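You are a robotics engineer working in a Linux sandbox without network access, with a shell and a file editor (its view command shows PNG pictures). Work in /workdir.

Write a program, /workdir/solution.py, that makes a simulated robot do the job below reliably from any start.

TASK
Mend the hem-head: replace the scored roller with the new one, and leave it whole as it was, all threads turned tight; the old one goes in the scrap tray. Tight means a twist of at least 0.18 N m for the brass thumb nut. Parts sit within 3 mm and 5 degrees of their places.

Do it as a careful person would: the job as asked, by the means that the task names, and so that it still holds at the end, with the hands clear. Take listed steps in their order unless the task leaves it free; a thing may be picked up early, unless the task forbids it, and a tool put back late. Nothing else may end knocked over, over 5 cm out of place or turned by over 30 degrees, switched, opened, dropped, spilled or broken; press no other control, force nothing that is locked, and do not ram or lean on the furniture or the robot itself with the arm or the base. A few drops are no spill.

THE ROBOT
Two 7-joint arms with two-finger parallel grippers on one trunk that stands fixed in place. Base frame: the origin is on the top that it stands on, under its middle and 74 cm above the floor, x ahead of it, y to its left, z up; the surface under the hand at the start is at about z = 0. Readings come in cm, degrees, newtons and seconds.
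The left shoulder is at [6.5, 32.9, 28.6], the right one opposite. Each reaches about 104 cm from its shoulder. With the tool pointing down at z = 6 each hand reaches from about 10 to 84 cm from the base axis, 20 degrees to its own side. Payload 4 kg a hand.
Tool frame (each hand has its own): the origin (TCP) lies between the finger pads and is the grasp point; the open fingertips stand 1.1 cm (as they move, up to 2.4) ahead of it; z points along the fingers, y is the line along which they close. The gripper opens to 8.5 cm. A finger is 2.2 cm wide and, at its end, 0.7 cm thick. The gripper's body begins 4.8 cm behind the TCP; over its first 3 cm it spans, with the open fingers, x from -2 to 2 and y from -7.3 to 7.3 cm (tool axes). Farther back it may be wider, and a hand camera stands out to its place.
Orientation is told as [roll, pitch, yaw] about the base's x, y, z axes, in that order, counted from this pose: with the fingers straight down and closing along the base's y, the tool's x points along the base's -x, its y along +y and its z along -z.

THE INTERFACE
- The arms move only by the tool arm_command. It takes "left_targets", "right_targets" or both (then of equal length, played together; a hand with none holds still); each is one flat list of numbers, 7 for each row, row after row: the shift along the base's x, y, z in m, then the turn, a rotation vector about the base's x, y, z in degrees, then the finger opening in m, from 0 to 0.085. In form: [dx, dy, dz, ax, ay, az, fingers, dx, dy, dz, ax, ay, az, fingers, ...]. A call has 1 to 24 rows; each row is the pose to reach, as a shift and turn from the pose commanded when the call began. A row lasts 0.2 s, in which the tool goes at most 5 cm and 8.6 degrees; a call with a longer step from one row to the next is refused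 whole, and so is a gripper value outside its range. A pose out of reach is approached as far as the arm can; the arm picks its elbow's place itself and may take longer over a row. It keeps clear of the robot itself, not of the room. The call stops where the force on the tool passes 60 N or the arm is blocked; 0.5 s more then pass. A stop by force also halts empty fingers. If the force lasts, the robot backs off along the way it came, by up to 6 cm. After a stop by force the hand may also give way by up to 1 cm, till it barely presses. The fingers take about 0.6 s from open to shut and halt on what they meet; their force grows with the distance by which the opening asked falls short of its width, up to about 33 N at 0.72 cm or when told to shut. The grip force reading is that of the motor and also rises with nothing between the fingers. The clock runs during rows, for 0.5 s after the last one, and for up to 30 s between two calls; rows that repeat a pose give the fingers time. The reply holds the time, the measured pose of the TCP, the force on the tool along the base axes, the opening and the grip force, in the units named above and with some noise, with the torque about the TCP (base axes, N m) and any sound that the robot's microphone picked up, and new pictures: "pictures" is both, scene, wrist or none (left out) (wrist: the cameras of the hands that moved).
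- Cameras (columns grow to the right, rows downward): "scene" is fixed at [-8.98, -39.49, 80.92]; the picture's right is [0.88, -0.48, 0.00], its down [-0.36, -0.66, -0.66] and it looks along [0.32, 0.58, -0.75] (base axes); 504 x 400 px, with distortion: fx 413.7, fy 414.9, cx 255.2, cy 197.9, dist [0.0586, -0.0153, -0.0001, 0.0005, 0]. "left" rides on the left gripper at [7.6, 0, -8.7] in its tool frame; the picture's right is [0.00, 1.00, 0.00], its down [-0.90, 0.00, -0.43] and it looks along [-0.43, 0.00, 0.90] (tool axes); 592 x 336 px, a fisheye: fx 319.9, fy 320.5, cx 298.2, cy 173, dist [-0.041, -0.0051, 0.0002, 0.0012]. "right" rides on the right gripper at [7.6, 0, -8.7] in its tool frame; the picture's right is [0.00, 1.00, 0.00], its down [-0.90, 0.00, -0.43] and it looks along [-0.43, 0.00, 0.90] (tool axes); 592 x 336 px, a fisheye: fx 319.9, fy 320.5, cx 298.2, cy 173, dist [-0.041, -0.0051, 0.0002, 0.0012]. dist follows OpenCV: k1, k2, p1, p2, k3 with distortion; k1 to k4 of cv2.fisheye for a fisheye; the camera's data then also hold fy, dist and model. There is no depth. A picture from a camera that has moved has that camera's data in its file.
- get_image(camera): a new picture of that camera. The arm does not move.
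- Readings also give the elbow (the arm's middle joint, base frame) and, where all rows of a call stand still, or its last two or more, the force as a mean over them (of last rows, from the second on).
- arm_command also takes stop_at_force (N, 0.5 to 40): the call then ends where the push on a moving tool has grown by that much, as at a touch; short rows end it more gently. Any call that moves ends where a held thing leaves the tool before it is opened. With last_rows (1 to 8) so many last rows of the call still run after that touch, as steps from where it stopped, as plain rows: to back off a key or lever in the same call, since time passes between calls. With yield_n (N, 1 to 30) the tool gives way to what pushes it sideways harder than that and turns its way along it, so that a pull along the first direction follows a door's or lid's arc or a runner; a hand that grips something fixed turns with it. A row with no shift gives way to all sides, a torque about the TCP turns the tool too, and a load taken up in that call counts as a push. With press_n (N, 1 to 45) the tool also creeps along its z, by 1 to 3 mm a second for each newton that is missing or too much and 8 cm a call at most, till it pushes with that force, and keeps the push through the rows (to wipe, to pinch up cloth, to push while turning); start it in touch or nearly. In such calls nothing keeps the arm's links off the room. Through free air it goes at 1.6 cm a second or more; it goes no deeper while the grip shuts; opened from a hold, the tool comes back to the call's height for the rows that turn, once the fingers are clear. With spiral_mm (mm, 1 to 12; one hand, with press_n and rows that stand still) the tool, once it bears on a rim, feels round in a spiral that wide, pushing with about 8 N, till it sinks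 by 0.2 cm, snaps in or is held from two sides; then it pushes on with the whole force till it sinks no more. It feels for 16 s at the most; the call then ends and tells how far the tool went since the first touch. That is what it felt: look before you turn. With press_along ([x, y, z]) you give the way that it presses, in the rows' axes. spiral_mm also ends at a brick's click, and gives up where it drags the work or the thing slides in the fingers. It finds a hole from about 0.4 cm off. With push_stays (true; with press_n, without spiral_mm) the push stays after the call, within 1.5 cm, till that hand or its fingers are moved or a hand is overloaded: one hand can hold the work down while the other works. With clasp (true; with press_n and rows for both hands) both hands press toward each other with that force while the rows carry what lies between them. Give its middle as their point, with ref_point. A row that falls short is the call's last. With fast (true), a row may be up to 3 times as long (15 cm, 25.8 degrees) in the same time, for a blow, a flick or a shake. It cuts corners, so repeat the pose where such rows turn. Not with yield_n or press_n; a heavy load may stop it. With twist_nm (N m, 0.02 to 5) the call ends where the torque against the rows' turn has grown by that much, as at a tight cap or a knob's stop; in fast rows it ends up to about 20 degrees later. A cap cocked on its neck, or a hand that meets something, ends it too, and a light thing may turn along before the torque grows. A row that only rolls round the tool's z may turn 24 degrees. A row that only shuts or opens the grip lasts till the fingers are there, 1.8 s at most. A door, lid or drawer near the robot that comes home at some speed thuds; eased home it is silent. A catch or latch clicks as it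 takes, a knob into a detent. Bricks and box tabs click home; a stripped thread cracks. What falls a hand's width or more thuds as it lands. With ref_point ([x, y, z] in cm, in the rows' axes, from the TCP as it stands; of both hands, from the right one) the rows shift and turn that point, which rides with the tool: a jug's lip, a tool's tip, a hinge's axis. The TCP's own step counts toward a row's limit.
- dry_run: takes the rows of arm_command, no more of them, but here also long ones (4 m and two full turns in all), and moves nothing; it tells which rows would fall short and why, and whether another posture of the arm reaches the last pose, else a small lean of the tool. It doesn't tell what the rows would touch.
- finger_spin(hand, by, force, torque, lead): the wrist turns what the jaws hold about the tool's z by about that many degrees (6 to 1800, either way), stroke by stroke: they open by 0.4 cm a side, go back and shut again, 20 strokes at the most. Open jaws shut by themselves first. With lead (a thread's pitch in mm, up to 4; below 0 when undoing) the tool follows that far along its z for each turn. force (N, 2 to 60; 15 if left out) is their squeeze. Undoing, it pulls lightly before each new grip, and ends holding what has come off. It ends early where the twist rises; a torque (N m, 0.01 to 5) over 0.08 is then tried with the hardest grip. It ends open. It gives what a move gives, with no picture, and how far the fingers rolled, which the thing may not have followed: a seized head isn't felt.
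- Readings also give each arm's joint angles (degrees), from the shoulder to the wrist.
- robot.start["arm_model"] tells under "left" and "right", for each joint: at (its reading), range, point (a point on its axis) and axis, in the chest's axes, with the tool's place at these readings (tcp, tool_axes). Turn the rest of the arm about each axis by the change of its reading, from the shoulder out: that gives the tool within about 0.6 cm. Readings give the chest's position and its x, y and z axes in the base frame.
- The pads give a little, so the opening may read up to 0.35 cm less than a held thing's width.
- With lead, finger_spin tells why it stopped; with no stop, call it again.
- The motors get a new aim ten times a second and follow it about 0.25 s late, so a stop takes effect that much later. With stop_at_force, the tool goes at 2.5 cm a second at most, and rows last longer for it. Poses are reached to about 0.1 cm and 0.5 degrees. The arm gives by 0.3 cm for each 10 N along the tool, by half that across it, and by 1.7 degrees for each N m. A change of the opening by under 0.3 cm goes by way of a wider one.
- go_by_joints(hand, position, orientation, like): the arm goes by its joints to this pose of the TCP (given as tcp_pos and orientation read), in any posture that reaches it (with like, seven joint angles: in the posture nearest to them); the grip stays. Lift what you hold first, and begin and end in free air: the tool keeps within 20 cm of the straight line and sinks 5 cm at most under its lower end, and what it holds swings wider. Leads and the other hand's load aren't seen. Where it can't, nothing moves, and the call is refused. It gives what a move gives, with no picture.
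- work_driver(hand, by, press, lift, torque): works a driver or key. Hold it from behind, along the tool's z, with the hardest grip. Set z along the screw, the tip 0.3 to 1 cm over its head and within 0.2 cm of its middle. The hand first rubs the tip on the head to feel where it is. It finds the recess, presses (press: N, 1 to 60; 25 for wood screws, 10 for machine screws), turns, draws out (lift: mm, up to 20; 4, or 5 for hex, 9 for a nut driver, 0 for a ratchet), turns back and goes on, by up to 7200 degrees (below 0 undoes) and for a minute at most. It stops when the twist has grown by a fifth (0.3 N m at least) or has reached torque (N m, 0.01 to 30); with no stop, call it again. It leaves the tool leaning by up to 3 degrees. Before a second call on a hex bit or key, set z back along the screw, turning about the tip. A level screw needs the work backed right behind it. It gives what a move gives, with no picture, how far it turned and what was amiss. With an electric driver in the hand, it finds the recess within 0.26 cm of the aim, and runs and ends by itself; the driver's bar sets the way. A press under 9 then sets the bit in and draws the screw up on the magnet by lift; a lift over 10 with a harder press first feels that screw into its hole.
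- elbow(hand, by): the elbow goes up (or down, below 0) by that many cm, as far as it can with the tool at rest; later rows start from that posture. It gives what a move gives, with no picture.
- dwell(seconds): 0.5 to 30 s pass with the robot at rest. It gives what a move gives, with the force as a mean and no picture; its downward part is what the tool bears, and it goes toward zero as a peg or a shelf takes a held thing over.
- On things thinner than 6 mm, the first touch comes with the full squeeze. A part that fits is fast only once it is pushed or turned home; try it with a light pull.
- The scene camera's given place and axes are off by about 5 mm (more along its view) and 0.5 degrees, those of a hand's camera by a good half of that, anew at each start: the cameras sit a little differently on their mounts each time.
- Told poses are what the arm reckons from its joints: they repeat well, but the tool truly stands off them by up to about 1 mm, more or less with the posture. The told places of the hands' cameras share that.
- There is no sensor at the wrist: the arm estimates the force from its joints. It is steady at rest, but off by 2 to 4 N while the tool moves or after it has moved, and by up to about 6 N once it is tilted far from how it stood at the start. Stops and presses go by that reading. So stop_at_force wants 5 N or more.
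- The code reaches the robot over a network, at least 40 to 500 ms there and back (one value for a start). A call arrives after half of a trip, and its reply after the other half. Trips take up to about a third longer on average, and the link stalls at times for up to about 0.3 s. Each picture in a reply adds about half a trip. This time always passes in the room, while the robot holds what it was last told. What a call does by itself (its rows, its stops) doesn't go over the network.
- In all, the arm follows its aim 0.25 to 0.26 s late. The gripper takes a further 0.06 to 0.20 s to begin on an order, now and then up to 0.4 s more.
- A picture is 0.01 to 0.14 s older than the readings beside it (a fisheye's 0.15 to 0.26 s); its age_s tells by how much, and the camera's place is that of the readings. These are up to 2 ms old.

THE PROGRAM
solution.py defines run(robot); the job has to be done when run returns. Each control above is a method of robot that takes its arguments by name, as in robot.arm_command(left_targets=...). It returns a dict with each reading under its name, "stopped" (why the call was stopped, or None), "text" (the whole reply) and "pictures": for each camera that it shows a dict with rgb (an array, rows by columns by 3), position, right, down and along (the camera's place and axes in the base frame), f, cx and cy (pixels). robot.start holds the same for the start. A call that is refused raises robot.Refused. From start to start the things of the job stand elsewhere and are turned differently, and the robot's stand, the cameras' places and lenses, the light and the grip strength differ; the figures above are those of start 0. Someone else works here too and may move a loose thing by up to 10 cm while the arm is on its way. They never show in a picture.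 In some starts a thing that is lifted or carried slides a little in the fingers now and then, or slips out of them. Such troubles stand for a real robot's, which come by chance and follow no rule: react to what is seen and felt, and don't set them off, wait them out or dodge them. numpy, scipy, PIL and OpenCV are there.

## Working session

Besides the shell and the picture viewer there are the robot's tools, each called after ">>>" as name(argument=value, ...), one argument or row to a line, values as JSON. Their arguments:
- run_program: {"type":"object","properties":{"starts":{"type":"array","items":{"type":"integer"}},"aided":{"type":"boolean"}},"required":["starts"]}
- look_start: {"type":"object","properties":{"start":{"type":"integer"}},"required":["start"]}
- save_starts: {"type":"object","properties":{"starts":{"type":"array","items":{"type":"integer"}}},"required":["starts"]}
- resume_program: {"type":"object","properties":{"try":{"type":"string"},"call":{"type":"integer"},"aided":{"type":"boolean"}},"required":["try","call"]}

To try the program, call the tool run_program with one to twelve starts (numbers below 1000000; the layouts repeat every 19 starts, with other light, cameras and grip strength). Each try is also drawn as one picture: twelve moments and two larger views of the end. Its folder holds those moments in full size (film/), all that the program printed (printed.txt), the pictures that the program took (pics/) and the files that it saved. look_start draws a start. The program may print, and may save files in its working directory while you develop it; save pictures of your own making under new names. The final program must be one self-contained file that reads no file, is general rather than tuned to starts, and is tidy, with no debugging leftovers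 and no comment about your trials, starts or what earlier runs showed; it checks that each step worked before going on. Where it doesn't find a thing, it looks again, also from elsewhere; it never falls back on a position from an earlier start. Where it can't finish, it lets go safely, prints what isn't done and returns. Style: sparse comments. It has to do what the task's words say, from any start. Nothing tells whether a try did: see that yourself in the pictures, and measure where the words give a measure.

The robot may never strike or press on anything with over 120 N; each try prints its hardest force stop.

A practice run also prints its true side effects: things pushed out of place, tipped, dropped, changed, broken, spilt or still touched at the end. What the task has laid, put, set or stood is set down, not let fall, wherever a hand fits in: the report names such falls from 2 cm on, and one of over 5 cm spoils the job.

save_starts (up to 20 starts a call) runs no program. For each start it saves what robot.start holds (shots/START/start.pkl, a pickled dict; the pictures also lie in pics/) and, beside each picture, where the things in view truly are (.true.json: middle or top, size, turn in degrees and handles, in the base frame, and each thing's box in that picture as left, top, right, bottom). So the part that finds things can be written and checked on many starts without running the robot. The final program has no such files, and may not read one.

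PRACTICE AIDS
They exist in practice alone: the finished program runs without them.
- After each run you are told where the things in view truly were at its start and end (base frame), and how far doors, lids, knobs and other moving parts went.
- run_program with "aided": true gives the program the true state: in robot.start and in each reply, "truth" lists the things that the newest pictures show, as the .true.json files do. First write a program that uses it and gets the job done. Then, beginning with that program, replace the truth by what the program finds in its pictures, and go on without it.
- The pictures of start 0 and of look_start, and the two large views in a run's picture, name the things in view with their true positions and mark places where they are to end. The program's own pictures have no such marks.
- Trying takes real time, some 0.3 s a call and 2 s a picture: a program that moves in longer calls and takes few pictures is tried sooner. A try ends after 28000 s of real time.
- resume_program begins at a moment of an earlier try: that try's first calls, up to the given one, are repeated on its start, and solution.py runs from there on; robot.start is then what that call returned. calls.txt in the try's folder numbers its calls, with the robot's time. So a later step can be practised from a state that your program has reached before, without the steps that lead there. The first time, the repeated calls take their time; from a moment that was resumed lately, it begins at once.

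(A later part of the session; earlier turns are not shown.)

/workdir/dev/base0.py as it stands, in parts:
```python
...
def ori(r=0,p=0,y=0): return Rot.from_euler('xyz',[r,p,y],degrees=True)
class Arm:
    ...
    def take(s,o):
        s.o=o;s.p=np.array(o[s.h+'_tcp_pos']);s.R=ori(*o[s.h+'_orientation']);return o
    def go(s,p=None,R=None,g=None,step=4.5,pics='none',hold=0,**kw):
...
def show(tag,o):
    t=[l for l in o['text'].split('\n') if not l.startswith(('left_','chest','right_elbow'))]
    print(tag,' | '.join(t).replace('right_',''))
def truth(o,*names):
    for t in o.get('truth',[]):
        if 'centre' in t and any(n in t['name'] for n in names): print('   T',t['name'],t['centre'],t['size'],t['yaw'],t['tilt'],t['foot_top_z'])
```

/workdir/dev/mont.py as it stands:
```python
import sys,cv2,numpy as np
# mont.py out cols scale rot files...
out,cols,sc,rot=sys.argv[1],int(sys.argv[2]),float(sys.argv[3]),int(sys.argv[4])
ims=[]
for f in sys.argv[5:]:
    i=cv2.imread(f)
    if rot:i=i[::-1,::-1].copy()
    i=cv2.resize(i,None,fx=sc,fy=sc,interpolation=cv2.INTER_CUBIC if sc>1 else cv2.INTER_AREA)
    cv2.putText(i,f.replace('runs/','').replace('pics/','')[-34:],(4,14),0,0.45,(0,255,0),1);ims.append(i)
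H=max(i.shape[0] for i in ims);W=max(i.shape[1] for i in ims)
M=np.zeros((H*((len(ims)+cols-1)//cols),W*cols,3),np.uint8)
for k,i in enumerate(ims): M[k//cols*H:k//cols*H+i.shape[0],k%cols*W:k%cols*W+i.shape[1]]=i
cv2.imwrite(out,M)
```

>>> run_program(
  starts=[0],
  aided=true,
)

```text
start 0: the program ran to its end; ended at 102 s after 26 calls; force stops 0; side effects: none; picture: runs/003_start0/film.png
truly, at the start (base frame, cm): new roller middle [30.9, 8.0, 1.0], turned -179.0 degrees; bevelled pre-hem roller middle [19.0, 6.0, 9.0], turned -90.0 degrees; blue bearing bridge middle [19.0, 9.6, 10.6], turned -90.0 degrees; brass thumb nut middle [19.0, 6.0, 12.1], turned -90.0 degrees; brass thumb nut middle [19.0, 13.2, 12.1], turned -90.0 degrees; scored roller middle [19.0, 6.0, 5.9], turned -90.0 degrees; scrap tray top [13.3, -12.7, 0.4], turned -91.0 degrees; leaflet middle [49.3, 12.5, 13.3], turned -92.0 degrees; scrap tray middle [13.3, -12.7, 1.4], turned -91.0 degrees
truly, at the end (base frame, cm): new roller middle [30.9, 8.0, 1.0], turned -179.0 degrees; bevelled pre-hem roller middle [19.0, 6.0, 9.0], turned -90.0 degrees; blue bearing bridge middle [19.0, 9.6, 10.6], turned -90.0 degrees; brass thumb nut middle [19.0, 6.0, 12.3], turned -91.0 degrees; brass thumb nut middle [19.0, 13.2, 12.1], turned -90.0 degrees; scored roller middle [19.0, 6.0, 5.9], turned -90.0 degrees; scrap tray top [13.3, -12.7, 0.4], turned -91.0 degrees; scrap tray middle [13.3, -12.7, 1.4], turned -91.0 degrees; leaflet middle [49.3, 12.5, 13.3], turned -92.0 degrees
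02.3, 1.8, 57.2, 17.1] | right joints allow a turn about the tool's z of: [230.0, -220.0]
 fix time_s: 32.6 | tcp_pos: [19.0, 5.97, 20.05] | orientation: [-0.1, -0.1, -89.8] | ft_force: [0.6, -1.0, -0.1] | wrist_torque: [0.18, -0.07, -0.16] | grip_width: 4.48 | grip_force: 0.1 | joint angles: [68.1, 20.6, -4.4, 102.2, 1.8, 57.3, 17.1] | right joints allow a turn about the tool's z of: [230.0, -220.0]
down time_s: 34.2 | tcp_pos: [19.01, 6.02, 13.89] | orientation: [0.1, 0.2, -90.3] | ft_force: [0.4, 0.7, 0.9] | wrist_torque: [-0.05, -0.1, -0.08] | grip_width: 4.48 | grip_force: 0.0 | joint angles: [68.2, 25.8, -4.4, 107.8, 2.7, 46.2, 15.7] | right joints allow a turn about the tool's z of: [230.0, -220.0]
 fix time_s: 35.0 | tcp_pos: [19.01, 6.0, 13.88] | orientation: [0.1, 0.2, -90.3] | ft_force: [0.6, 0.8, 1.0] | wrist_torque: [-0.06, -0.05, -0.09] | grip_width: 4.48 | grip_force: 0.0 | joint angles: [68.2, 25.8, -4.4, 107.9, 2.7, 46.2, 15.7] | right joints allow a turn about the tool's z of: [230.0, -220.0]
 fix time_s: 35.7 | tcp_pos: [19.02, 6.01, 13.89] | orientation: [-0.1, -0.2, -89.8] | ft_force: [0.3, 0.5, 0.9] | wrist_torque: [0.02, -0.12, -0.14] | grip_width: 4.48 | grip_force: 0.1 | joint angles: [68.0, 26.1, -4.5, 107.3, 2.7, 46.9, 16.3] | right joints allow a turn about the tool's z of: [240.0, -220.0]
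   T brass thumb nut [19.0, 6.0, 12.1] [3.0, 3.0, 1.8] -90.0 0 [11.2, 13.0]
   T brass thumb nut [19.0, 13.2, 12.1] [3.0, 3.0, 1.8] -90.0 0 [11.2, 13.0]
spin time_s: 63.6 | tcp_pos: [18.94, 6.09, 14.03] | orientation: [-0.5, 0.3, 90.1] | ft_force: [0.9, -1.2, -0.6] | mean force: [0.76, -0.99, -0.34] | wrist_torque: [0.24, 0.09, -0.03] | grip_width: 4.48 | grip_force: 0.1 | joint angles: [32.4, 42.0, -62.9, 106.0, 43.8, 60.6, 156.9] | fingers rolled: -360.0 | strokes: 3
   T brass thumb nut [19.0, 6.0, 12.2] [3.0, 3.0, 1.8] -90.0 0 [11.3, 13.1]
   T brass thumb nut [19.0, 13.2, 12.1] [3.0, 3.0, 1.8] -90.0 0 [11.2, 13.0]
spin time_s: 101.5 | tcp_pos: [18.96, 6.04, 14.16] | orientation: [-0.5, 0.0, 89.7] | ft_force: [0.3, -1.0, 1.0] | mean force: [0.23, -0.92, 1.02] | wrist_torque: [0.22, -0.14, -0.1] | grip_width: 4.48 | grip_force: 0.1 | joint angles: [30.4, 44.5, -67.5, 106.2, 47.2, 63.1, 153.4] | fingers rolled: -360.0 | strokes: 3
   T brass thumb nut [19.0, 6.0, 12.3] [3.0, 3.0, 1.8] -91.0 0 [11.4, 13.2]
   T brass thumb nut [19.0, 13.2, 12.1] [3.0, 3.0, 1.8] -90.0 0 [11.2, 13.0]
dict_keys(['stopped', 'text', 'taken', 'truth', 'pictures'])
```

```bash
cd /workdir; cat $(ls -d runs/* | tail -1)/printed.txt
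```

```text
go time_s: 3.0 | tcp_pos: [27.97, -12.02, 24.98] | orientation: [-0.2, 0.0, -89.9] | ft_force: [0.6, -0.8, 0.4] | wrist_torque: [0.12, 0.0, -0.04] | grip_width: 8.51 | grip_force: 0.1 | joint angles: [46.7, 3.5, 3.6, 114.3, -0.4, 62.4, 47.2] | right joints allow a turn about the tool's z of: [220.0, -130.0]
touch 8.5 time_s: 9.1 | tcp_pos: [30.01, -12.0, 1.1] | orientation: [0.1, -0.1, -89.8] | ft_force: [0.5, -0.4, 1.2] | wrist_torque: [0.03, -0.12, -0.01] | grip_width: 8.51 | grip_force: 0.6 | joint angles: [42.6, 35.9, 2.0, 130.8, -4.6, 13.3, 53.8] | right joints allow a turn about the tool's z of: [300.0, -200.0] | stopped in row 18 (right hand): the force on the tool changed by as much as was asked; the commanded pose now lies on the row's line, as far along as the tool got
  dwell time_s: 10.7 | tcp_pos: [30.01, -11.99, 1.1] | orientation: [0.1, -0.1, -89.7] | ft_force: [0.1, -0.4, 0.7] | mean force: [0.17, -0.62, 0.75] | wrist_torque: [0.02, -0.13, 0.0] | grip_width: 8.51 | grip_force: 0.6 | joint angles: [42.6, 35.9, 2.1, 130.8, -4.6, 13.3, 53.8]
touch 5.6 time_s: 14.6 | tcp_pos: [29.95, -12.01, 1.97] | orientation: [0.0, 0.2, -90.0] | ft_force: [1.3, -0.2, 1.6] | wrist_torque: [0.19, 0.06, -0.01] | grip_width: 5.63 | grip_force: 0.1 | joint angles: [42.2, 34.3, 1.8, 130.9, -4.4, 14.8, 53.5] | right joints allow a turn about the tool's z of: [300.0, -200.0] | stopped in row 11 (right hand): the force on the tool changed by as much as was asked; the commanded pose now lies on the row's line, as far along as the tool got
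  dwell time_s: 16.1 | tcp_pos: [29.97, -12.0, 1.96] | orientation: [0.0, 0.2, -90.0] | ft_force: [1.2, 0.0, 1.4] | mean force: [1.38, -0.14, 1.37] | wrist_torque: [0.14, 0.01, -0.01] | grip_width: 5.63 | grip_force: 0.1 | joint angles: [42.1, 34.3, 1.7, 130.8, -4.4, 14.8, 53.5]
touch 3.0 time_s: 19.4 | tcp_pos: [30.1, -11.93, 2.36] | orientation: [-0.1, -0.1, -90.1] | ft_force: [-0.8, -0.4, 0.4] | wrist_torque: [0.23, -0.08, -0.03] | grip_width: 3.05 | grip_force: 0.1 | joint angles: [42.4, 33.8, 2.0, 130.2, -4.0, 16.2, 53.1] | right joints allow a turn about the tool's z of: [300.0, -200.0] | stopped in row 8 (right hand): the force on the tool changed by as much as was asked; the commanded pose now lies on the row's line, as far along as the tool got
  dwell time_s: 21.0 | tcp_pos: [30.11, -11.92, 2.36] | orientation: [-0.1, -0.1, -90.1] | ft_force: [-0.5, -0.2, 0.2] | mean force: [-0.62, -0.44, 0.33] | wrist_torque: [0.21, -0.05, -0.04] | grip_width: 3.05 | grip_force: 0.1 | joint angles: [42.4, 33.8, 2.0, 130.2, -4.0, 16.2, 53.1]
touch 0.5 time_s: 24.4 | tcp_pos: [29.95, -12.05, 2.42] | orientation: [-0.1, -0.1, -90.1] | ft_force: [0.4, 0.1, 0.7] | wrist_torque: [0.11, -0.08, -0.12] | grip_width: 0.48 | grip_force: 0.0 | joint angles: [42.4, 33.6, 1.9, 130.5, -3.8, 16.1, 52.8] | right joints allow a turn about the tool's z of: [300.0, -200.0] | stopped in row 8 (right hand): the force on the tool changed by as much as was asked; the commanded pose now lies on the row's line, as far along as the tool got
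  dwell time_s: 25.9 | tcp_pos: [29.94, -12.05, 2.42] | orientation: [-0.1, -0.1, -90.1] | ft_force: [0.4, 0.1, 0.4] | mean force: [0.3, 0.14, 0.37] | wrist_torque: [0.09, -0.07, -0.12] | grip_width: 0.48 | grip_force: 0.4 | joint angles: [42.4, 33.6, 1.9, 130.5, -3.8, 16.1, 52.8]
above time_s: 29.6 | tcp_pos: [19.0, 5.96, 20.05] | orientation: [-0.1, -0.1, -89.8] | ft_force: [0.2, -0.4, 0.5] | wrist_torque: [0.1, -0.18, -0.14] | grip_width: 4.48 | grip_force: 0.1 | joint angles: [68.1, 20.6, -4.3, 102.2, 1.7, 57.4, 17.1] | right joints allow a turn about the tool's z of: [230.0, -220.0]
 fix time_s: 31.1 | tcp_pos: [18.97, 6.09, 19.93] | orientation: [-0.1, -0.1, -90.3] | ft_force: [1.2, -0.7, 0.8] | wrist_torque: [0.14, -0.04, -0.12] | grip_width: 4.48 | grip_force: 0.0 | joint angles: [68.3, 20.8, -4.2, 102.1, 1.7, 57.2, 16.5] | right joints allow a turn about the tool's z of: [230.0, -220.0]
 fix time_s: 31.9 | tcp_pos: [19.02, 5.97, 19.94] | orientation: [-0.1, -0.1, -89.8] | ft_force: [0.9, -1.0, 0.2] | wrist_torque: [0.16, -0.02, -0.16] | grip_width: 4.48 | grip_force: 0.1 | joint angles: [68.1, 20.7, -4.4, 102.3, 1.8, 57.2, 17.1] | right joints allow a turn about the tool's z of: [230.0, -220.0]
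 fix time_s: 32.6 | tcp_pos: [19.0, 5.97, 20.05] | orientation: [-0.1, -0.1, -89.8] | ft_force: [0.6, -1.0, -0.1] | wrist_torque: [0.18, -0.07, -0.16] | grip_width: 4.48 | grip_force: 0.1 | joint angles: [68.1, 20.6, -4.4, 102.2, 1.8, 57.3, 17.1] | right joints allow a turn about the tool's z of: [230.0, -220.0]
down time_s: 34.2 | tcp_pos: [19.01, 6.02, 13.89] | orientation: [0.1, 0.2, -90.3] | ft_force: [0.4, 0.7, 0.9] | wrist_torque: [-0.05, -0.1, -0.08] | grip_width: 4.48 | grip_force: 0.0 | joint angles: [68.2, 25.8, -4.4, 107.8, 2.7, 46.2, 15.7] | right joints allow a turn about the tool's z of: [230.0, -220.0]
 fix time_s: 35.0 | tcp_pos: [19.01, 6.0, 13.88] | orientation: [0.1, 0.2, -90.3] | ft_force: [0.6, 0.8, 1.0] | wrist_torque: [-0.06, -0.05, -0.09] | grip_width: 4.48 | grip_force: 0.0 | joint angles: [68.2, 25.8, -4.4, 107.9, 2.7, 46.2, 15.7] | right joints allow a turn about the tool's z of: [230.0, -220.0]
 fix time_s: 35.7 | tcp_pos: [19.02, 6.01, 13.89] | orientation: [-0.1, -0.2, -89.8] | ft_force: [0.3, 0.5, 0.9] | wrist_torque: [0.02, -0.12, -0.14] | grip_width: 4.48 | grip_force: 0.1 | joint angles: [68.0, 26.1, -4.5, 107.3, 2.7, 46.9, 16.3] | right joints allow a turn about the tool's z of: [240.0, -220.0]
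   T brass thumb nut [19.0, 6.0, 12.1] [3.0, 3.0, 1.8] -90.0 0 [11.2, 13.0]
   T brass thumb nut [19.0, 13.2, 12.1] [3.0, 3.0, 1.8] -90.0 0 [11.2, 13.0]
spin time_s: 63.6 | tcp_pos: [18.94, 6.09, 14.03] | orientation: [-0.5, 0.3, 90.1] | ft_force: [0.9, -1.2, -0.6] | mean force: [0.76, -0.99, -0.34] | wrist_torque: [0.24, 0.09, -0.03] | grip_width: 4.48 | grip_force: 0.1 | joint angles: [32.4, 42.0, -62.9, 106.0, 43.8, 60.6, 156.9] | fingers rolled: -360.0 | strokes: 3
   T brass thumb nut [19.0, 6.0, 12.2] [3.0, 3.0, 1.8] -90.0 0 [11.3, 13.1]
   T brass thumb nut [19.0, 13.2, 12.1] [3.0, 3.0, 1.8] -90.0 0 [11.2, 13.0]
spin time_s: 101.5 | tcp_pos: [18.96, 6.04, 14.16] | orientation: [-0.5, 0.0, 89.7] | ft_force: [0.3, -1.0, 1.0] | mean force: [0.23, -0.92, 1.02] | wrist_torque: [0.22, -0.14, -0.1] | grip_width: 4.48 | grip_force: 0.1 | joint angles: [30.4, 44.5, -67.5, 106.2, 47.2, 63.1, 153.4] | fingers rolled: -360.0 | strokes: 3
   T brass thumb nut [19.0, 6.0, 12.3] [3.0, 3.0, 1.8] -91.0 0 [11.4, 13.2]
   T brass thumb nut [19.0, 13.2, 12.1] [3.0, 3.0, 1.8] -90.0 0 [11.2, 13.0]
dict_keys(['stopped', 'text', 'taken', 'truth', 'pictures'])
```

```bash
cd /workdir; cat dev/base0.py > solution.py; cat >> solution.py <<'EOF'
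def run(robot):
    a=Arm(robot,'right')
    Y=ori(0,0,-90)
    for i in range(3):
        o=a.take(robot.finger_spin(hand='right',by=-1800,lead=-1.25,force=15));show('spin',o)
        t=o['text']
        truth(robot.get_image(camera='right'),'nut')
        if o['right_grip_width']<3.2: break
    print(o['stopped'],[k for k in o if not k.startswith(('left','right_'))])
    a.g=0
    o=a.go(a.p+[0,0,3],step=1,pics='wrist');show('up',o);truth(o,'nut')
    print('.'*1500)
EOF
```

```text
(no output)
```

>>> resume_program(
  try="003_start0",
  call=25,
  aided=true,
)

```text
start 0: the program ran to its end; ended at 237 s after 5 calls; force stops 0; side effects: head nut is still touched; picture: runs/004_start0/film.png
truly, at the start (base frame, cm): new roller middle [30.9, 8.0, 1.0], turned -179.0 degrees; bevelled pre-hem roller middle [19.0, 6.0, 9.0], turned -90.0 degrees; blue bearing bridge middle [19.0, 9.6, 10.6], turned -90.0 degrees; brass thumb nut middle [19.0, 6.0, 12.1], turned -90.0 degrees; brass thumb nut middle [19.0, 13.2, 12.1], turned -90.0 degrees; scored roller middle [19.0, 6.0, 5.9], turned -90.0 degrees; scrap tray top [13.3, -12.7, 0.4], turned -91.0 degrees; leaflet middle [49.3, 12.5, 13.3], turned -92.0 degrees; scrap tray middle [13.3, -12.7, 1.4], turned -91.0 degrees
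truly, at the end (base frame, cm): new roller middle [30.9, 8.0, 1.0], turned -179.0 degrees; bevelled pre-hem roller middle [19.0, 6.0, 9.0], turned -90.0 degrees; blue bearing bridge middle [19.0, 9.6, 10.6], turned -90.0 degrees; brass thumb nut middle [19.0, 6.0, 16.3], turned -75.0 degrees; brass thumb nut middle [19.0, 13.2, 12.1], turned -90.0 degrees; scored roller middle [19.0, 6.0, 5.9], turned -90.0 degrees; scrap tray top [13.3, -12.7, 0.4], turned -91.0 degrees; scrap tray middle [13.3, -12.7, 1.4], turned -91.0 degrees; leaflet middle [49.3, 12.5, 13.3], turned -92.0 degrees
torque: [0.08, -0.07, -0.1] | grip_width: 2.97 | grip_force: 32.3 | joint angles: [26.7, 49.0, -76.2, 105.7, 51.4, 68.6, 169.7] | fingers rolled: -720.0 | strokes: 5 | stopped: it has come off its thread and is still held
   T brass thumb nut [19.0, 6.0, 13.3] [3.0, 3.0, 1.8] -75.0 0 [12.4, 14.2]
   T brass thumb nut [19.0, 13.2, 12.1] [3.0, 3.0, 1.8] -90.0 0 [11.2, 13.0]
it has come off its thread and is still held ['stopped', 'text', 'time_s', 'chest position', 'chest axes', 'fingers rolled', 'strokes', 'truth', 'pictures']
up time_s: 236.8 | tcp_pos: [18.99, 5.96, 18.15] | orientation: [0.3, -0.8, 109.6] | ft_force: [1.2, 0.2, -1.3] | wrist_torque: [0.06, 0.04, -0.07] | grip_width: 2.97 | grip_force: 32.7 | joint angles: [25.1, 49.2, -81.9, 103.1, 50.6, 74.5, 169.7] | right joints allow a turn about the tool's z of: [360.0, -20.0]
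   T brass thumb nut [19.0, 6.0, 16.3] [3.0, 3.0, 1.8] -75.0 0 [15.4, 17.2]
   T brass thumb nut [19.0, 13.2, 12.1] [3.0, 3.0, 1.8] -90.0 0 [11.2, 13.0]
............................................................................................................................................................................................................................................................................................................................................................................................................................................................................................................................................................................................................................................................................................................................................................................................................................................................................................................................................................................................................................................................................................................................................................................................................................................................................................................................................................................................................................................................................................................................................................
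```

```bash
cd /workdir; cat $(ls -d runs/* | tail -1)/printed.txt | grep -v '^\.\.\.'
```

```text
spin time_s: 169.6 | tcp_pos: [18.96, 6.04, 14.43] | orientation: [-0.2, -0.5, 109.6] | ft_force: [-0.4, -0.1, 0.0] | mean force: [-0.44, -0.02, 0.14] | wrist_torque: [0.12, -0.31, -0.08] | grip_width: 4.48 | grip_force: 0.0 | joint angles: [27.8, 48.7, -74.4, 106.3, 51.8, 67.3, 169.2] | fingers rolled: -740.0 | strokes: 5
   T brass thumb nut [19.0, 6.0, 12.6] [3.0, 3.0, 1.8] -73.0 0 [11.7, 13.5]
   T brass thumb nut [19.0, 13.2, 12.1] [3.0, 3.0, 1.8] -90.0 0 [11.2, 13.0]
spin time_s: 235.6 | tcp_pos: [19.03, 5.96, 15.12] | orientation: [0.3, -0.8, 109.6] | ft_force: [0.6, -0.7, -1.2] | wrist_torque: [0.08, -0.07, -0.1] | grip_width: 2.97 | grip_force: 32.3 | joint angles: [26.7, 49.0, -76.2, 105.7, 51.4, 68.6, 169.7] | fingers rolled: -720.0 | strokes: 5 | stopped: it has come off its thread and is still held
   T brass thumb nut [19.0, 6.0, 13.3] [3.0, 3.0, 1.8] -75.0 0 [12.4, 14.2]
   T brass thumb nut [19.0, 13.2, 12.1] [3.0, 3.0, 1.8] -90.0 0 [11.2, 13.0]
it has come off its thread and is still held ['stopped', 'text', 'time_s', 'chest position', 'chest axes', 'fingers rolled', 'strokes', 'truth', 'pictures']
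up time_s: 236.8 | tcp_pos: [18.99, 5.96, 18.15] | orientation: [0.3, -0.8, 109.6] | ft_force: [1.2, 0.2, -1.3] | wrist_torque: [0.06, 0.04, -0.07] | grip_width: 2.97 | grip_force: 32.7 | joint angles: [25.1, 49.2, -81.9, 103.1, 50.6, 74.5, 169.7] | right joints allow a turn about the tool's z of: [360.0, -20.0]
   T brass thumb nut [19.0, 6.0, 16.3] [3.0, 3.0, 1.8] -75.0 0 [15.4, 17.2]
   T brass thumb nut [19.0, 13.2, 12.1] [3.0, 3.0, 1.8] -90.0 0 [11.2, 13.0]
```

```bash
cd /workdir; cat > dev/base1.py <<'EOF'
import numpy as np, pickle
from scipy.spatial.transform import Rotation as Rot
def ori(r=0,p=0,y=0): return Rot.from_euler('xyz',[r,p,y],degrees=True)
def tip(w): return np.interp(w,[0.5,3,5.6,8.5],[2.43,2.36,1.98,1.1])
def show(tag,o):
    t=[l for l in o['text'].split('\n') if not l.startswith(('left_','chest','right_elbow','right joints','right_joint'))]
    print(tag,' | '.join(t).replace('right_','').replace('orientation','o').replace('wrist_torque','T').replace('tcp_pos','p').replace('ft_force','F').replace('the commanded pose now lies on the row\'s line, as far along as the tool got',''))
def truth(o,*names):
    for t in o.get('truth',[]):
        if 'centre' in t and any(n in t['name'] for n in names): print('   T',t['name'],t['centre'],t['size'],t['yaw'],t['tilt'],t['foot_top_z'])
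class Arm:
    def __init__(s,robot,hand='right'):
        s.r=robot;s.h=hand;s.g=min(8.5,robot.start[hand+'_grip_width']);s.yaw=-90
        if robot.start[hand+'_grip_force']>5:s.g=0
        s.sync(robot.start)
    def sync(s,o):
        s.o=o;s.p=np.array(o[s.h+'_tcp_pos']);r,p,y=o[s.h+'_orientation'];s.yaw+=(y-s.yaw+180)%360-180;return o
    def rows(s,rows,pics='none',**kw):
        flat=[float(v) for p,y,g in rows for v in (*((np.array(p)-s.p)/100),0,0,y-s.yaw,g/100)]
        o=s.o=s.r.arm_command(**{s.h+'_targets':flat},pictures=pics,**kw)
        s.p,s.yaw,s.g=np.array(rows[-1][0],float),rows[-1][1],rows[-1][2]
        if o['stopped'] or 'press_n' in kw or 'out of reach' in o['text']: s.sync(o)
        if 'out of reach' in o['text']: show('REACH',o)
        return o
    def go(s,p=None,yaw=None,g=None,step=4.5,pics='none',hold=0,**kw):
        p=s.p if p is None else np.array(p,float);yaw=s.yaw if yaw is None else yaw;g=s.g if g is None else g
        while True:
            d=p-s.p;v=yaw-s.yaw
            n=int(max(1,np.ceil(np.linalg.norm(d)/step),np.ceil(abs(v)/(8.4 if np.linalg.norm(d)>0 else 23))))
            rows=[(s.p+d*k/n,s.yaw+v*k/n,g) for k in range(1,min(n,24-hold)+1)]
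            rows+=[rows[-1]]*hold
            last=n<=24-hold
            o=s.rows(rows,pics if last else 'none',**kw)
            if last or o['stopped'] or 'out of reach' in o['text']: return o
    def z(s,z,**kw): return s.go([*s.p[:2],z],**kw)
EOF
cat dev/base1.py > solution.py; cat >> solution.py <<'EOF'
def park(a,xy,z,g,name,yaw=-90,high=19):
    o=a.z(high,step=1.5,pics='wrist');show('lift '+name,o);truth(o,name)
    a.go([*xy,high],yaw)
    a.z(z+1)
    show(' set',a.z(z-0.4,step=0.2,stop_at_force=5))
    a.go(g=g)
    o=a.z(z+5,pics='wrist');truth(o,name)
    a.z(high)
def run(robot):
    a=Arm(robot)
    a.go([19,9.6,30],-90,g=8.5,pics='wrist')
    for y in (6,13.2):
        for yaw in (-45,-135,-225)[::1 if y==6 else -1]:
            a.go([19,y,17],yaw,pics='wrist')
    for y,spot in ((6,(30,-4)),(13.2,(30,-11))):
        a.go([19,y,19],-210,g=4.2)
        a.z(13.9,step=1.5)
        for i in range(16):
            p=a.p
            rows=[(p,-210,0)]+[(p,-210+23.9*k,0) for k in range(1,8)]
            o=a.rows(rows)
            if i<2:show('turn',o)
            o=a.z(p[2]+0.25,hold=2)
            if y==6: print(i,o['time_s'],o['right_tcp_pos'],o['right_ft_force'],o['right_grip_width'],o['stopped'])
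            if o['right_ft_force'][2]>-2.5:
                o=a.z(p[2]+1,step=.2,stop_at_force=6);show('off? %d'%i,o)
                if not o['stopped']:break
            q=p+[0,0,0.058]
            a.rows([(q,a.yaw,0),(q,a.yaw,3.9)]+[(q,-210+23.9*k,3.9) for k in range(6,-1,-1)])
        park(a,spot,2.7,5,'nut')
    a.go([19,9.6,17],-90,g=8.5,pics='wrist')
    a.z(12.6,g=5,step=1.5);show('grip',a.go(g=0))
    park(a,(30,-22),2.6,5,'bridge')
    a.go([19,9.6,17],-90,g=8.5,pics='wrist')
    a.go([19,9.6,17],-180,pics='wrist')
    a.go([19,6,15],-135,pics='wrist')
    a.z(10.1,g=6.5,step=1.5);show('grip',a.go(g=0))
    park(a,(40,-20),2.0,7,'bevel',-135)
    a.go([19,6,15],-135,g=8.5,pics='wrist')
    truth(a.o,'spacer','collar','bush','ring','sleeve')
    a.z(9.5,g=4.5,step=1.5);show('grip',a.go(g=0))
    park(a,(40,-30),2.6,5,'spacer',-135)
    a.go([19,6,15],-135,g=8.5,pics='wrist')
    a.z(9,g=7,step=1.5)
    show('down',a.z(7.3,step=.3,stop_at_force=6));show('grip',a.go(g=0))
    park(a,(13.3,-12.7),a.p[2]-4.5,7,'scored',-180)
    a.go([19,6,15],-135,g=8.5,pics='wrist')
    a.go([19,9.6,15],-180,pics='wrist')
    a.go([24,9.6,15],-180)
    a.go([24,9.6,9],-180,pics='wrist')
    print('.'*1500)
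EOF
```

```text
(no output)
```

>>> run_program(
  starts=[0],
  aided=true,
)

```text
start 0: the program ran to its end; ended at 331 s after 155 calls; force stops 0; side effects: none; picture: runs/005_start0/film.png
truly, at the start (base frame, cm): new roller middle [30.9, 8.0, 1.0], turned -179.0 degrees; bevelled pre-hem roller middle [19.0, 6.0, 9.0], turned -90.0 degrees; blue bearing bridge middle [19.0, 9.6, 10.6], turned -90.0 degrees; brass thumb nut middle [19.0, 6.0, 12.1], turned -90.0 degrees; brass thumb nut middle [19.0, 13.2, 12.1], turned -90.0 degrees; scored roller middle [19.0, 6.0, 5.9], turned -90.0 degrees; scrap tray top [13.3, -12.7, 0.4], turned -91.0 degrees; leaflet middle [49.3, 12.5, 13.3], turned -92.0 degrees; scrap tray middle [13.3, -12.7, 1.4], turned -91.0 degrees
truly, at the end (base frame, cm): new roller middle [30.9, 8.0, 1.0], turned -179.0 degrees; bronze spacer middle [40.0, -30.0, 0.6], turned -91.0 degrees; bevelled pre-hem roller middle [40.0, -20.0, 0.9], turned -90.0 degrees; blue bearing bridge middle [30.1, -21.9, 0.6], turned -90.0 degrees; brass thumb nut middle [30.1, -4.0, 0.9], turned -130.0 degrees; brass thumb nut middle [30.0, -11.0, 0.9], turned 24.0 degrees; scored roller middle [13.5, -12.4, 1.4], turned -133.0 degrees; scrap tray top [13.3, -12.7, 0.4], turned -91.0 degrees; leaflet middle [49.3, 12.5, 13.3], turned -92.0 degrees; scrap tray middle [13.3, -12.7, 1.4], turned -91.0 degrees
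5]
REACH time_s: 320.7 | p: [13.39, -12.53, 5.77] | o: [0.7, 0.0, -179.6] | F: [-0.4, 0.0, -3.0] | T: [0.08, -0.2, 0.01] | grip_width: 5.57 | grip_force: 32.8 | right hand out of reach, approached as far as the arm can: row 4 (row 4: joint 4 at its end (1 is at the shoulder); short by 2.0 cm and 0.0 degrees)
REACH time_s: 322.9 | p: [13.41, -12.39, 4.51] | o: [0.8, -0.1, 180.0] | F: [0.1, 0.4, -1.9] | T: [0.15, -0.15, -0.01] | grip_width: 5.57 | grip_force: 32.9 | right hand out of reach, approached as far as the arm can: row 8 (row 8: joint 4 at its end (1 is at the shoulder); short by 0.3 cm and 0.0 degrees)
 set time_s: 322.9 | p: [13.41, -12.39, 4.51] | o: [0.8, -0.1, 180.0] | F: [0.1, 0.4, -1.9] | T: [0.15, -0.15, -0.01] | grip_width: 5.57 | grip_force: 32.9 | right hand out of reach, approached as far as the arm can: row 8 (row 8: joint 4 at its end (1 is at the shoulder); short by 0.3 cm and 0.0 degrees)
   T scored roller [13.5, -12.4, 1.4] [5.6, 5.5, 2.0] -133.0 0 [0.4, 2.4]
.........................................................................................................................................................................................................................................................................................................................................................................................................................................................................................................................................................................................................................................................................................................................................................................................................................................................................................................................................................................................................................................................................................................................................................................................................................................................................................................................................................................................................................................................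...................................................................................................
```

```bash
cd /workdir; cat $(ls -d runs/* | tail -1)/printed.txt | grep -v '^\.\.\.'; ls $(ls -d runs/* | tail -1)/pics | grep png | tr '\n' ' '
```

```text
turn time_s: 22.7 | p: [18.97, 5.99, 14.0] | o: [0.2, 0.0, -42.4] | F: [-1.1, -1.8, 3.7] | T: [0.14, -0.14, -0.04] | grip_width: 3.0 | grip_force: 32.5
0 23.9 [18.97, 5.99, 14.0] [-0.2, -0.1, -2.4] 3.0 None
off? 0 time_s: 25.0 | p: [18.97, 5.99, 14.0] | o: [0.2, 0.0, -42.6] | F: [-0.5, -0.7, 0.8] | T: [0.09, -0.12, -0.1] | grip_width: 3.0 | grip_force: 32.3 | stopped in row 3 (right hand): the force on the tool changed by as much as was asked; 
turn time_s: 31.3 | p: [18.98, 6.0, 14.06] | o: [0.5, 0.1, -42.5] | F: [-4.2, -2.7, -0.1] | T: [0.17, -0.11, -0.05] | grip_width: 2.91 | grip_force: 32.9
1 32.5 [18.98, 6.0, 14.06] [-4.1, -1.9, -4.6] 2.91 None
2 39.8 [18.97, 6.01, 14.08] [-5.5, -0.3, -7.1] 2.97 None
3 47.0 [18.98, 5.98, 14.17] [-0.2, 0.0, -3.8] 2.97 None
4 54.6 [18.97, 6.0, 14.19] [-5.0, -0.6, -6.0] 2.97 None
5 61.9 [18.97, 6.0, 14.28] [-0.9, -0.2, -6.4] 2.97 None
6 69.2 [18.96, 6.03, 14.32] [-5.9, -0.6, -5.4] 2.88 None
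7 76.8 [18.95, 6.04, 14.4] [-4.2, 1.1, -6.6] 3.0 None
8 84.0 [18.98, 6.01, 14.45] [-5.7, 0.6, -7.7] 2.91 None
9 91.3 [18.98, 6.0, 14.5] [-4.6, 0.0, -6.5] 2.97 None
10 99.4 [18.98, 6.02, 14.6] [-5.8, 0.8, -4.7] 2.91 None
11 106.7 [18.87, 6.09, 14.62] [-6.8, 3.1, -6.4] 2.97 None
12 114.3 [18.96, 6.05, 14.87] [-4.2, 0.4, -1.2] 2.97 None
off? 12 time_s: 116.4 | p: [19.05, 6.01, 15.64] | o: [-0.1, 0.0, -42.6] | F: [-0.2, -0.5, -1.0] | T: [0.12, -0.24, -0.1] | grip_width: 2.97 | grip_force: 32.6
lift nut time_s: 117.6 | p: [19.01, 5.98, 19.03] | o: [-0.1, 0.0, -42.6] | F: [0.3, 0.1, -1.4] | T: [0.03, -0.26, -0.1] | grip_width: 2.97 | grip_force: 33.1
   T brass thumb nut [19.1, 5.9, 17.1] [3.0, 3.0, 1.8] -82.0 1 [16.2, 18.1]
   T brass thumb nut [19.0, 13.2, 12.1] [3.0, 3.0, 1.8] -90.0 0 [11.2, 13.0]
 set time_s: 123.6 | p: [30.07, -3.93, 2.78] | o: [0.1, 0.3, -90.0] | F: [0.9, 0.3, -0.6] | T: [0.19, -0.04, -0.06] | grip_width: 2.91 | grip_force: 32.5 | stopped in row 7 (right hand): the force on the tool changed by as much as was asked; 
   T brass thumb nut [30.1, -4.0, 0.9] [3.0, 3.0, 1.8] -130.0 0 [0.0, 1.8]
   T brass thumb nut [19.0, 13.2, 12.1] [3.0, 3.0, 1.8] -90.0 0 [11.2, 13.0]
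turn time_s: 135.9 | p: [18.94, 13.22, 14.02] | o: [0.2, 0.3, -42.8] | F: [-1.5, 1.5, 0.9] | T: [0.07, 0.01, -0.07] | grip_width: 3.0 | grip_force: 32.6
turn time_s: 143.3 | p: [18.9, 13.24, 14.03] | o: [0.6, 0.0, -42.9] | F: [-1.4, 2.8, -0.8] | T: [0.26, -0.26, -0.1] | grip_width: 2.88 | grip_force: 33.0
off? 9 time_s: 206.6 | p: [19.01, 13.14, 14.49] | o: [0.5, -0.1, -43.0] | F: [1.0, -1.2, 0.5] | T: [0.05, -0.18, 0.02] | grip_width: 2.91 | grip_force: 32.9 | stopped in row 3 (right hand): the force on the tool changed by as much as was asked; 
off? 13 time_s: 237.5 | p: [18.97, 13.15, 15.7] | o: [0.2, 0.3, -42.8] | F: [0.4, -1.2, -0.9] | T: [0.24, -0.17, 0.06] | grip_width: 2.97 | grip_force: 33.1
lift nut time_s: 238.7 | p: [18.93, 13.13, 19.05] | o: [0.1, 0.2, -42.3] | F: [0.2, 0.2, -0.7] | T: [-0.02, -0.27, -0.08] | grip_width: 2.97 | grip_force: 32.6
   T brass thumb nut [30.1, -4.0, 0.9] [3.0, 3.0, 1.8] -130.0 0 [0.0, 1.8]
   T brass thumb nut [19.0, 13.2, 17.2] [3.0, 3.0, 1.8] 72.0 0 [16.3, 18.1]
 set time_s: 245.3 | p: [29.92, -11.02, 2.74] | o: [0.0, -0.1, -89.8] | F: [0.5, -0.7, 0.3] | T: [0.06, 0.05, -0.15] | grip_width: 2.97 | grip_force: 33.1 | stopped in row 7 (right hand): the force on the tool changed by as much as was asked; 
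   T brass thumb nut [30.1, -4.0, 0.9] [3.0, 3.0, 1.8] -130.0 0 [0.0, 1.8]
   T brass thumb nut [30.0, -11.0, 0.9] [3.0, 3.0, 1.8] 24.0 0 [0.0, 1.8]
grip time_s: 253.6 | p: [19.02, 9.53, 12.65] | o: [0.1, 0.1, -89.8] | F: [0.4, -0.3, 1.0] | mean force: [0.18, -0.27, 1.24] | T: [0.21, -0.16, 0.12] | grip_width: 3.0 | grip_force: 33.4
lift bridge time_s: 255.9 | p: [19.04, 9.55, 18.96] | o: [0.1, 0.1, -89.8] | F: [1.1, -0.8, -0.7] | T: [0.25, 0.09, 0.0] | grip_width: 3.0 | grip_force: 32.7
   T blue bearing bridge [19.1, 9.6, 16.9] [10.4, 3.0, 1.2] -90.0 1 [16.3, 17.5]
 set time_s: 261.4 | p: [30.05, -21.99, 2.69] | o: [0.1, 0.1, -89.8] | F: [0.0, 0.2, 0.8] | T: [0.14, -0.03, -0.07] | grip_width: 3.0 | grip_force: 33.0 | stopped in row 7 (right hand): the force on the tool changed by as much as was asked; 
   T blue bearing bridge [30.1, -21.9, 0.6] [10.4, 3.0, 1.2] -90.0 0 [0.0, 1.2]
grip time_s: 275.8 | p: [18.93, 5.98, 10.08] | o: [0.1, 0.2, -135.2] | F: [0.0, 0.6, -0.1] | mean force: [-0.09, 0.64, -0.12] | T: [-0.08, -0.13, -0.17] | grip_width: 4.96 | grip_force: 33.2
lift bevel time_s: 277.5 | p: [19.0, 6.0, 19.09] | o: [0.1, 0.3, -135.2] | F: [0.7, 0.2, -1.1] | T: [-0.03, -0.14, 0.02] | grip_width: 4.96 | grip_force: 32.6
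   T bevelled pre-hem roller [19.1, 6.0, 18.0] [5.0, 4.9, 1.8] -90.0 0 [17.1, 18.9]
 set time_s: 283.1 | p: [39.96, -20.03, 2.13] | o: [0.1, 0.2, -135.2] | F: [-0.4, 0.0, -1.3] | T: [0.04, -0.23, -0.06] | grip_width: 4.96 | grip_force: 33.2 | stopped in row 7 (right hand): the force on the tool changed by as much as was asked; 
   T bevelled pre-hem roller [40.0, -20.0, 0.9] [5.0, 4.9, 1.8] -90.0 0 [0.0, 1.8]
   T bronze spacer [19.0, 6.0, 7.5] [2.6, 2.5, 1.2] -90.0 0 [6.9, 8.1]
   T blue bearing bridge [30.1, -21.9, 0.6] [10.4, 3.0, 1.2] -90.0 0 [0.0, 1.2]
grip time_s: 292.6 | p: [19.05, 6.03, 9.51] | o: [-0.1, 0.0, -135.1] | F: [-2.3, 1.3, 0.5] | mean force: [-1.35, 1.08, 0.5] | T: [0.07, -0.22, -0.05] | grip_width: 2.55 | grip_force: 33.1
lift spacer time_s: 295.3 | p: [19.04, 6.06, 19.01] | o: [0.1, 0.0, -135.1] | F: [0.0, -0.4, -0.3] | T: [0.14, -0.2, -0.09] | grip_width: 2.55 | grip_force: 32.8
   T bronze spacer [19.0, 6.0, 17.0] [2.6, 2.5, 1.2] -91.0 0 [16.4, 17.6]
 set time_s: 301.4 | p: [40.02, -29.94, 2.59] | o: [0.0, 0.0, -135.1] | F: [0.3, -0.7, 0.7] | T: [0.15, 0.02, -0.13] | grip_width: 2.55 | grip_force: 32.8 | stopped in row 7 (right hand): the force on the tool changed by as much as was asked; 
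   T bronze spacer [40.0, -30.0, 0.6] [2.6, 2.5, 1.2] -91.0 0 [0.0, 1.2]
down time_s: 311.2 | p: [19.01, 5.87, 7.44] | o: [0.1, 0.2, -135.0] | F: [-1.9, -2.5, 2.4] | T: [0.29, -0.14, 0.02] | grip_width: 7.03 | grip_force: 0.1
grip time_s: 312.7 | p: [18.99, 5.97, 7.46] | o: [0.0, 0.2, -134.9] | F: [-3.4, -0.7, 3.8] | mean force: [-2.82, -0.83, 3.37] | T: [0.16, -0.07, -0.01] | grip_width: 5.57 | grip_force: 32.6
lift scored time_s: 315.6 | p: [18.99, 5.99, 19.08] | o: [0.0, 0.2, -134.9] | F: [0.2, -0.6, -3.0] | T: [0.21, -0.14, -0.04] | grip_width: 5.57 | grip_force: 33.0
   T scored roller [19.0, 6.0, 17.5] [5.6, 5.5, 2.0] -90.0 0 [16.5, 18.5]
REACH time_s: 320.7 | p: [13.39, -12.53, 5.77] | o: [0.7, 0.0, -179.6] | F: [-0.4, 0.0, -3.0] | T: [0.08, -0.2, 0.01] | grip_width: 5.57 | grip_force: 32.8 | right hand out of reach, approached as far as the arm can: row 4 (row 4: joint 4 at its end (1 is at the shoulder); short by 2.0 cm and 0.0 degrees)
REACH time_s: 322.9 | p: [13.41, -12.39, 4.51] | o: [0.8, -0.1, 180.0] | F: [0.1, 0.4, -1.9] | T: [0.15, -0.15, -0.01] | grip_width: 5.57 | grip_force: 32.9 | right hand out of reach, approached as far as the arm can: row 8 (row 8: joint 4 at its end (1 is at the shoulder); short by 0.3 cm and 0.0 degrees)
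 set time_s: 322.9 | p: [13.41, -12.39, 4.51] | o: [0.8, -0.1, 180.0] | F: [0.1, 0.4, -1.9] | T: [0.15, -0.15, -0.01] | grip_width: 5.57 | grip_force: 32.9 | right hand out of reach, approached as far as the arm can: row 8 (row 8: joint 4 at its end (1 is at the shoulder); short by 0.3 cm and 0.0 degrees)
   T scored roller [13.5, -12.4, 1.4] [5.6, 5.5, 2.0] -133.0 0 [0.4, 2.4]
000_left.png 000_right.png 000_scene.png 001_right.png 002_right.png 003_right.png 005_right.png 006_right.png 007_right.png 008_right.png 067_right.png 073_right.png 131_right.png 136_right.png 138_right.png 142_right.png 147_right.png 150_right.png 151_right.png 152_right.png 155_right.png 161_right.png 163_right.png 166_right.png 172_right.png 174_right.png 179_right.png 184_right.png 186_right.png 187_right.png 190_right.png 
```

```bash
cd /workdir; P=runs/005_start0/pics; python3 dev/mont.py m0.png 3 1.1 1 $(for i in 067 073 138 142 147 150 151 152 155 161 163 166 172 174 179 186 187 190; do echo $P/${i}_right.png; done)
```

```text
(no output)
```

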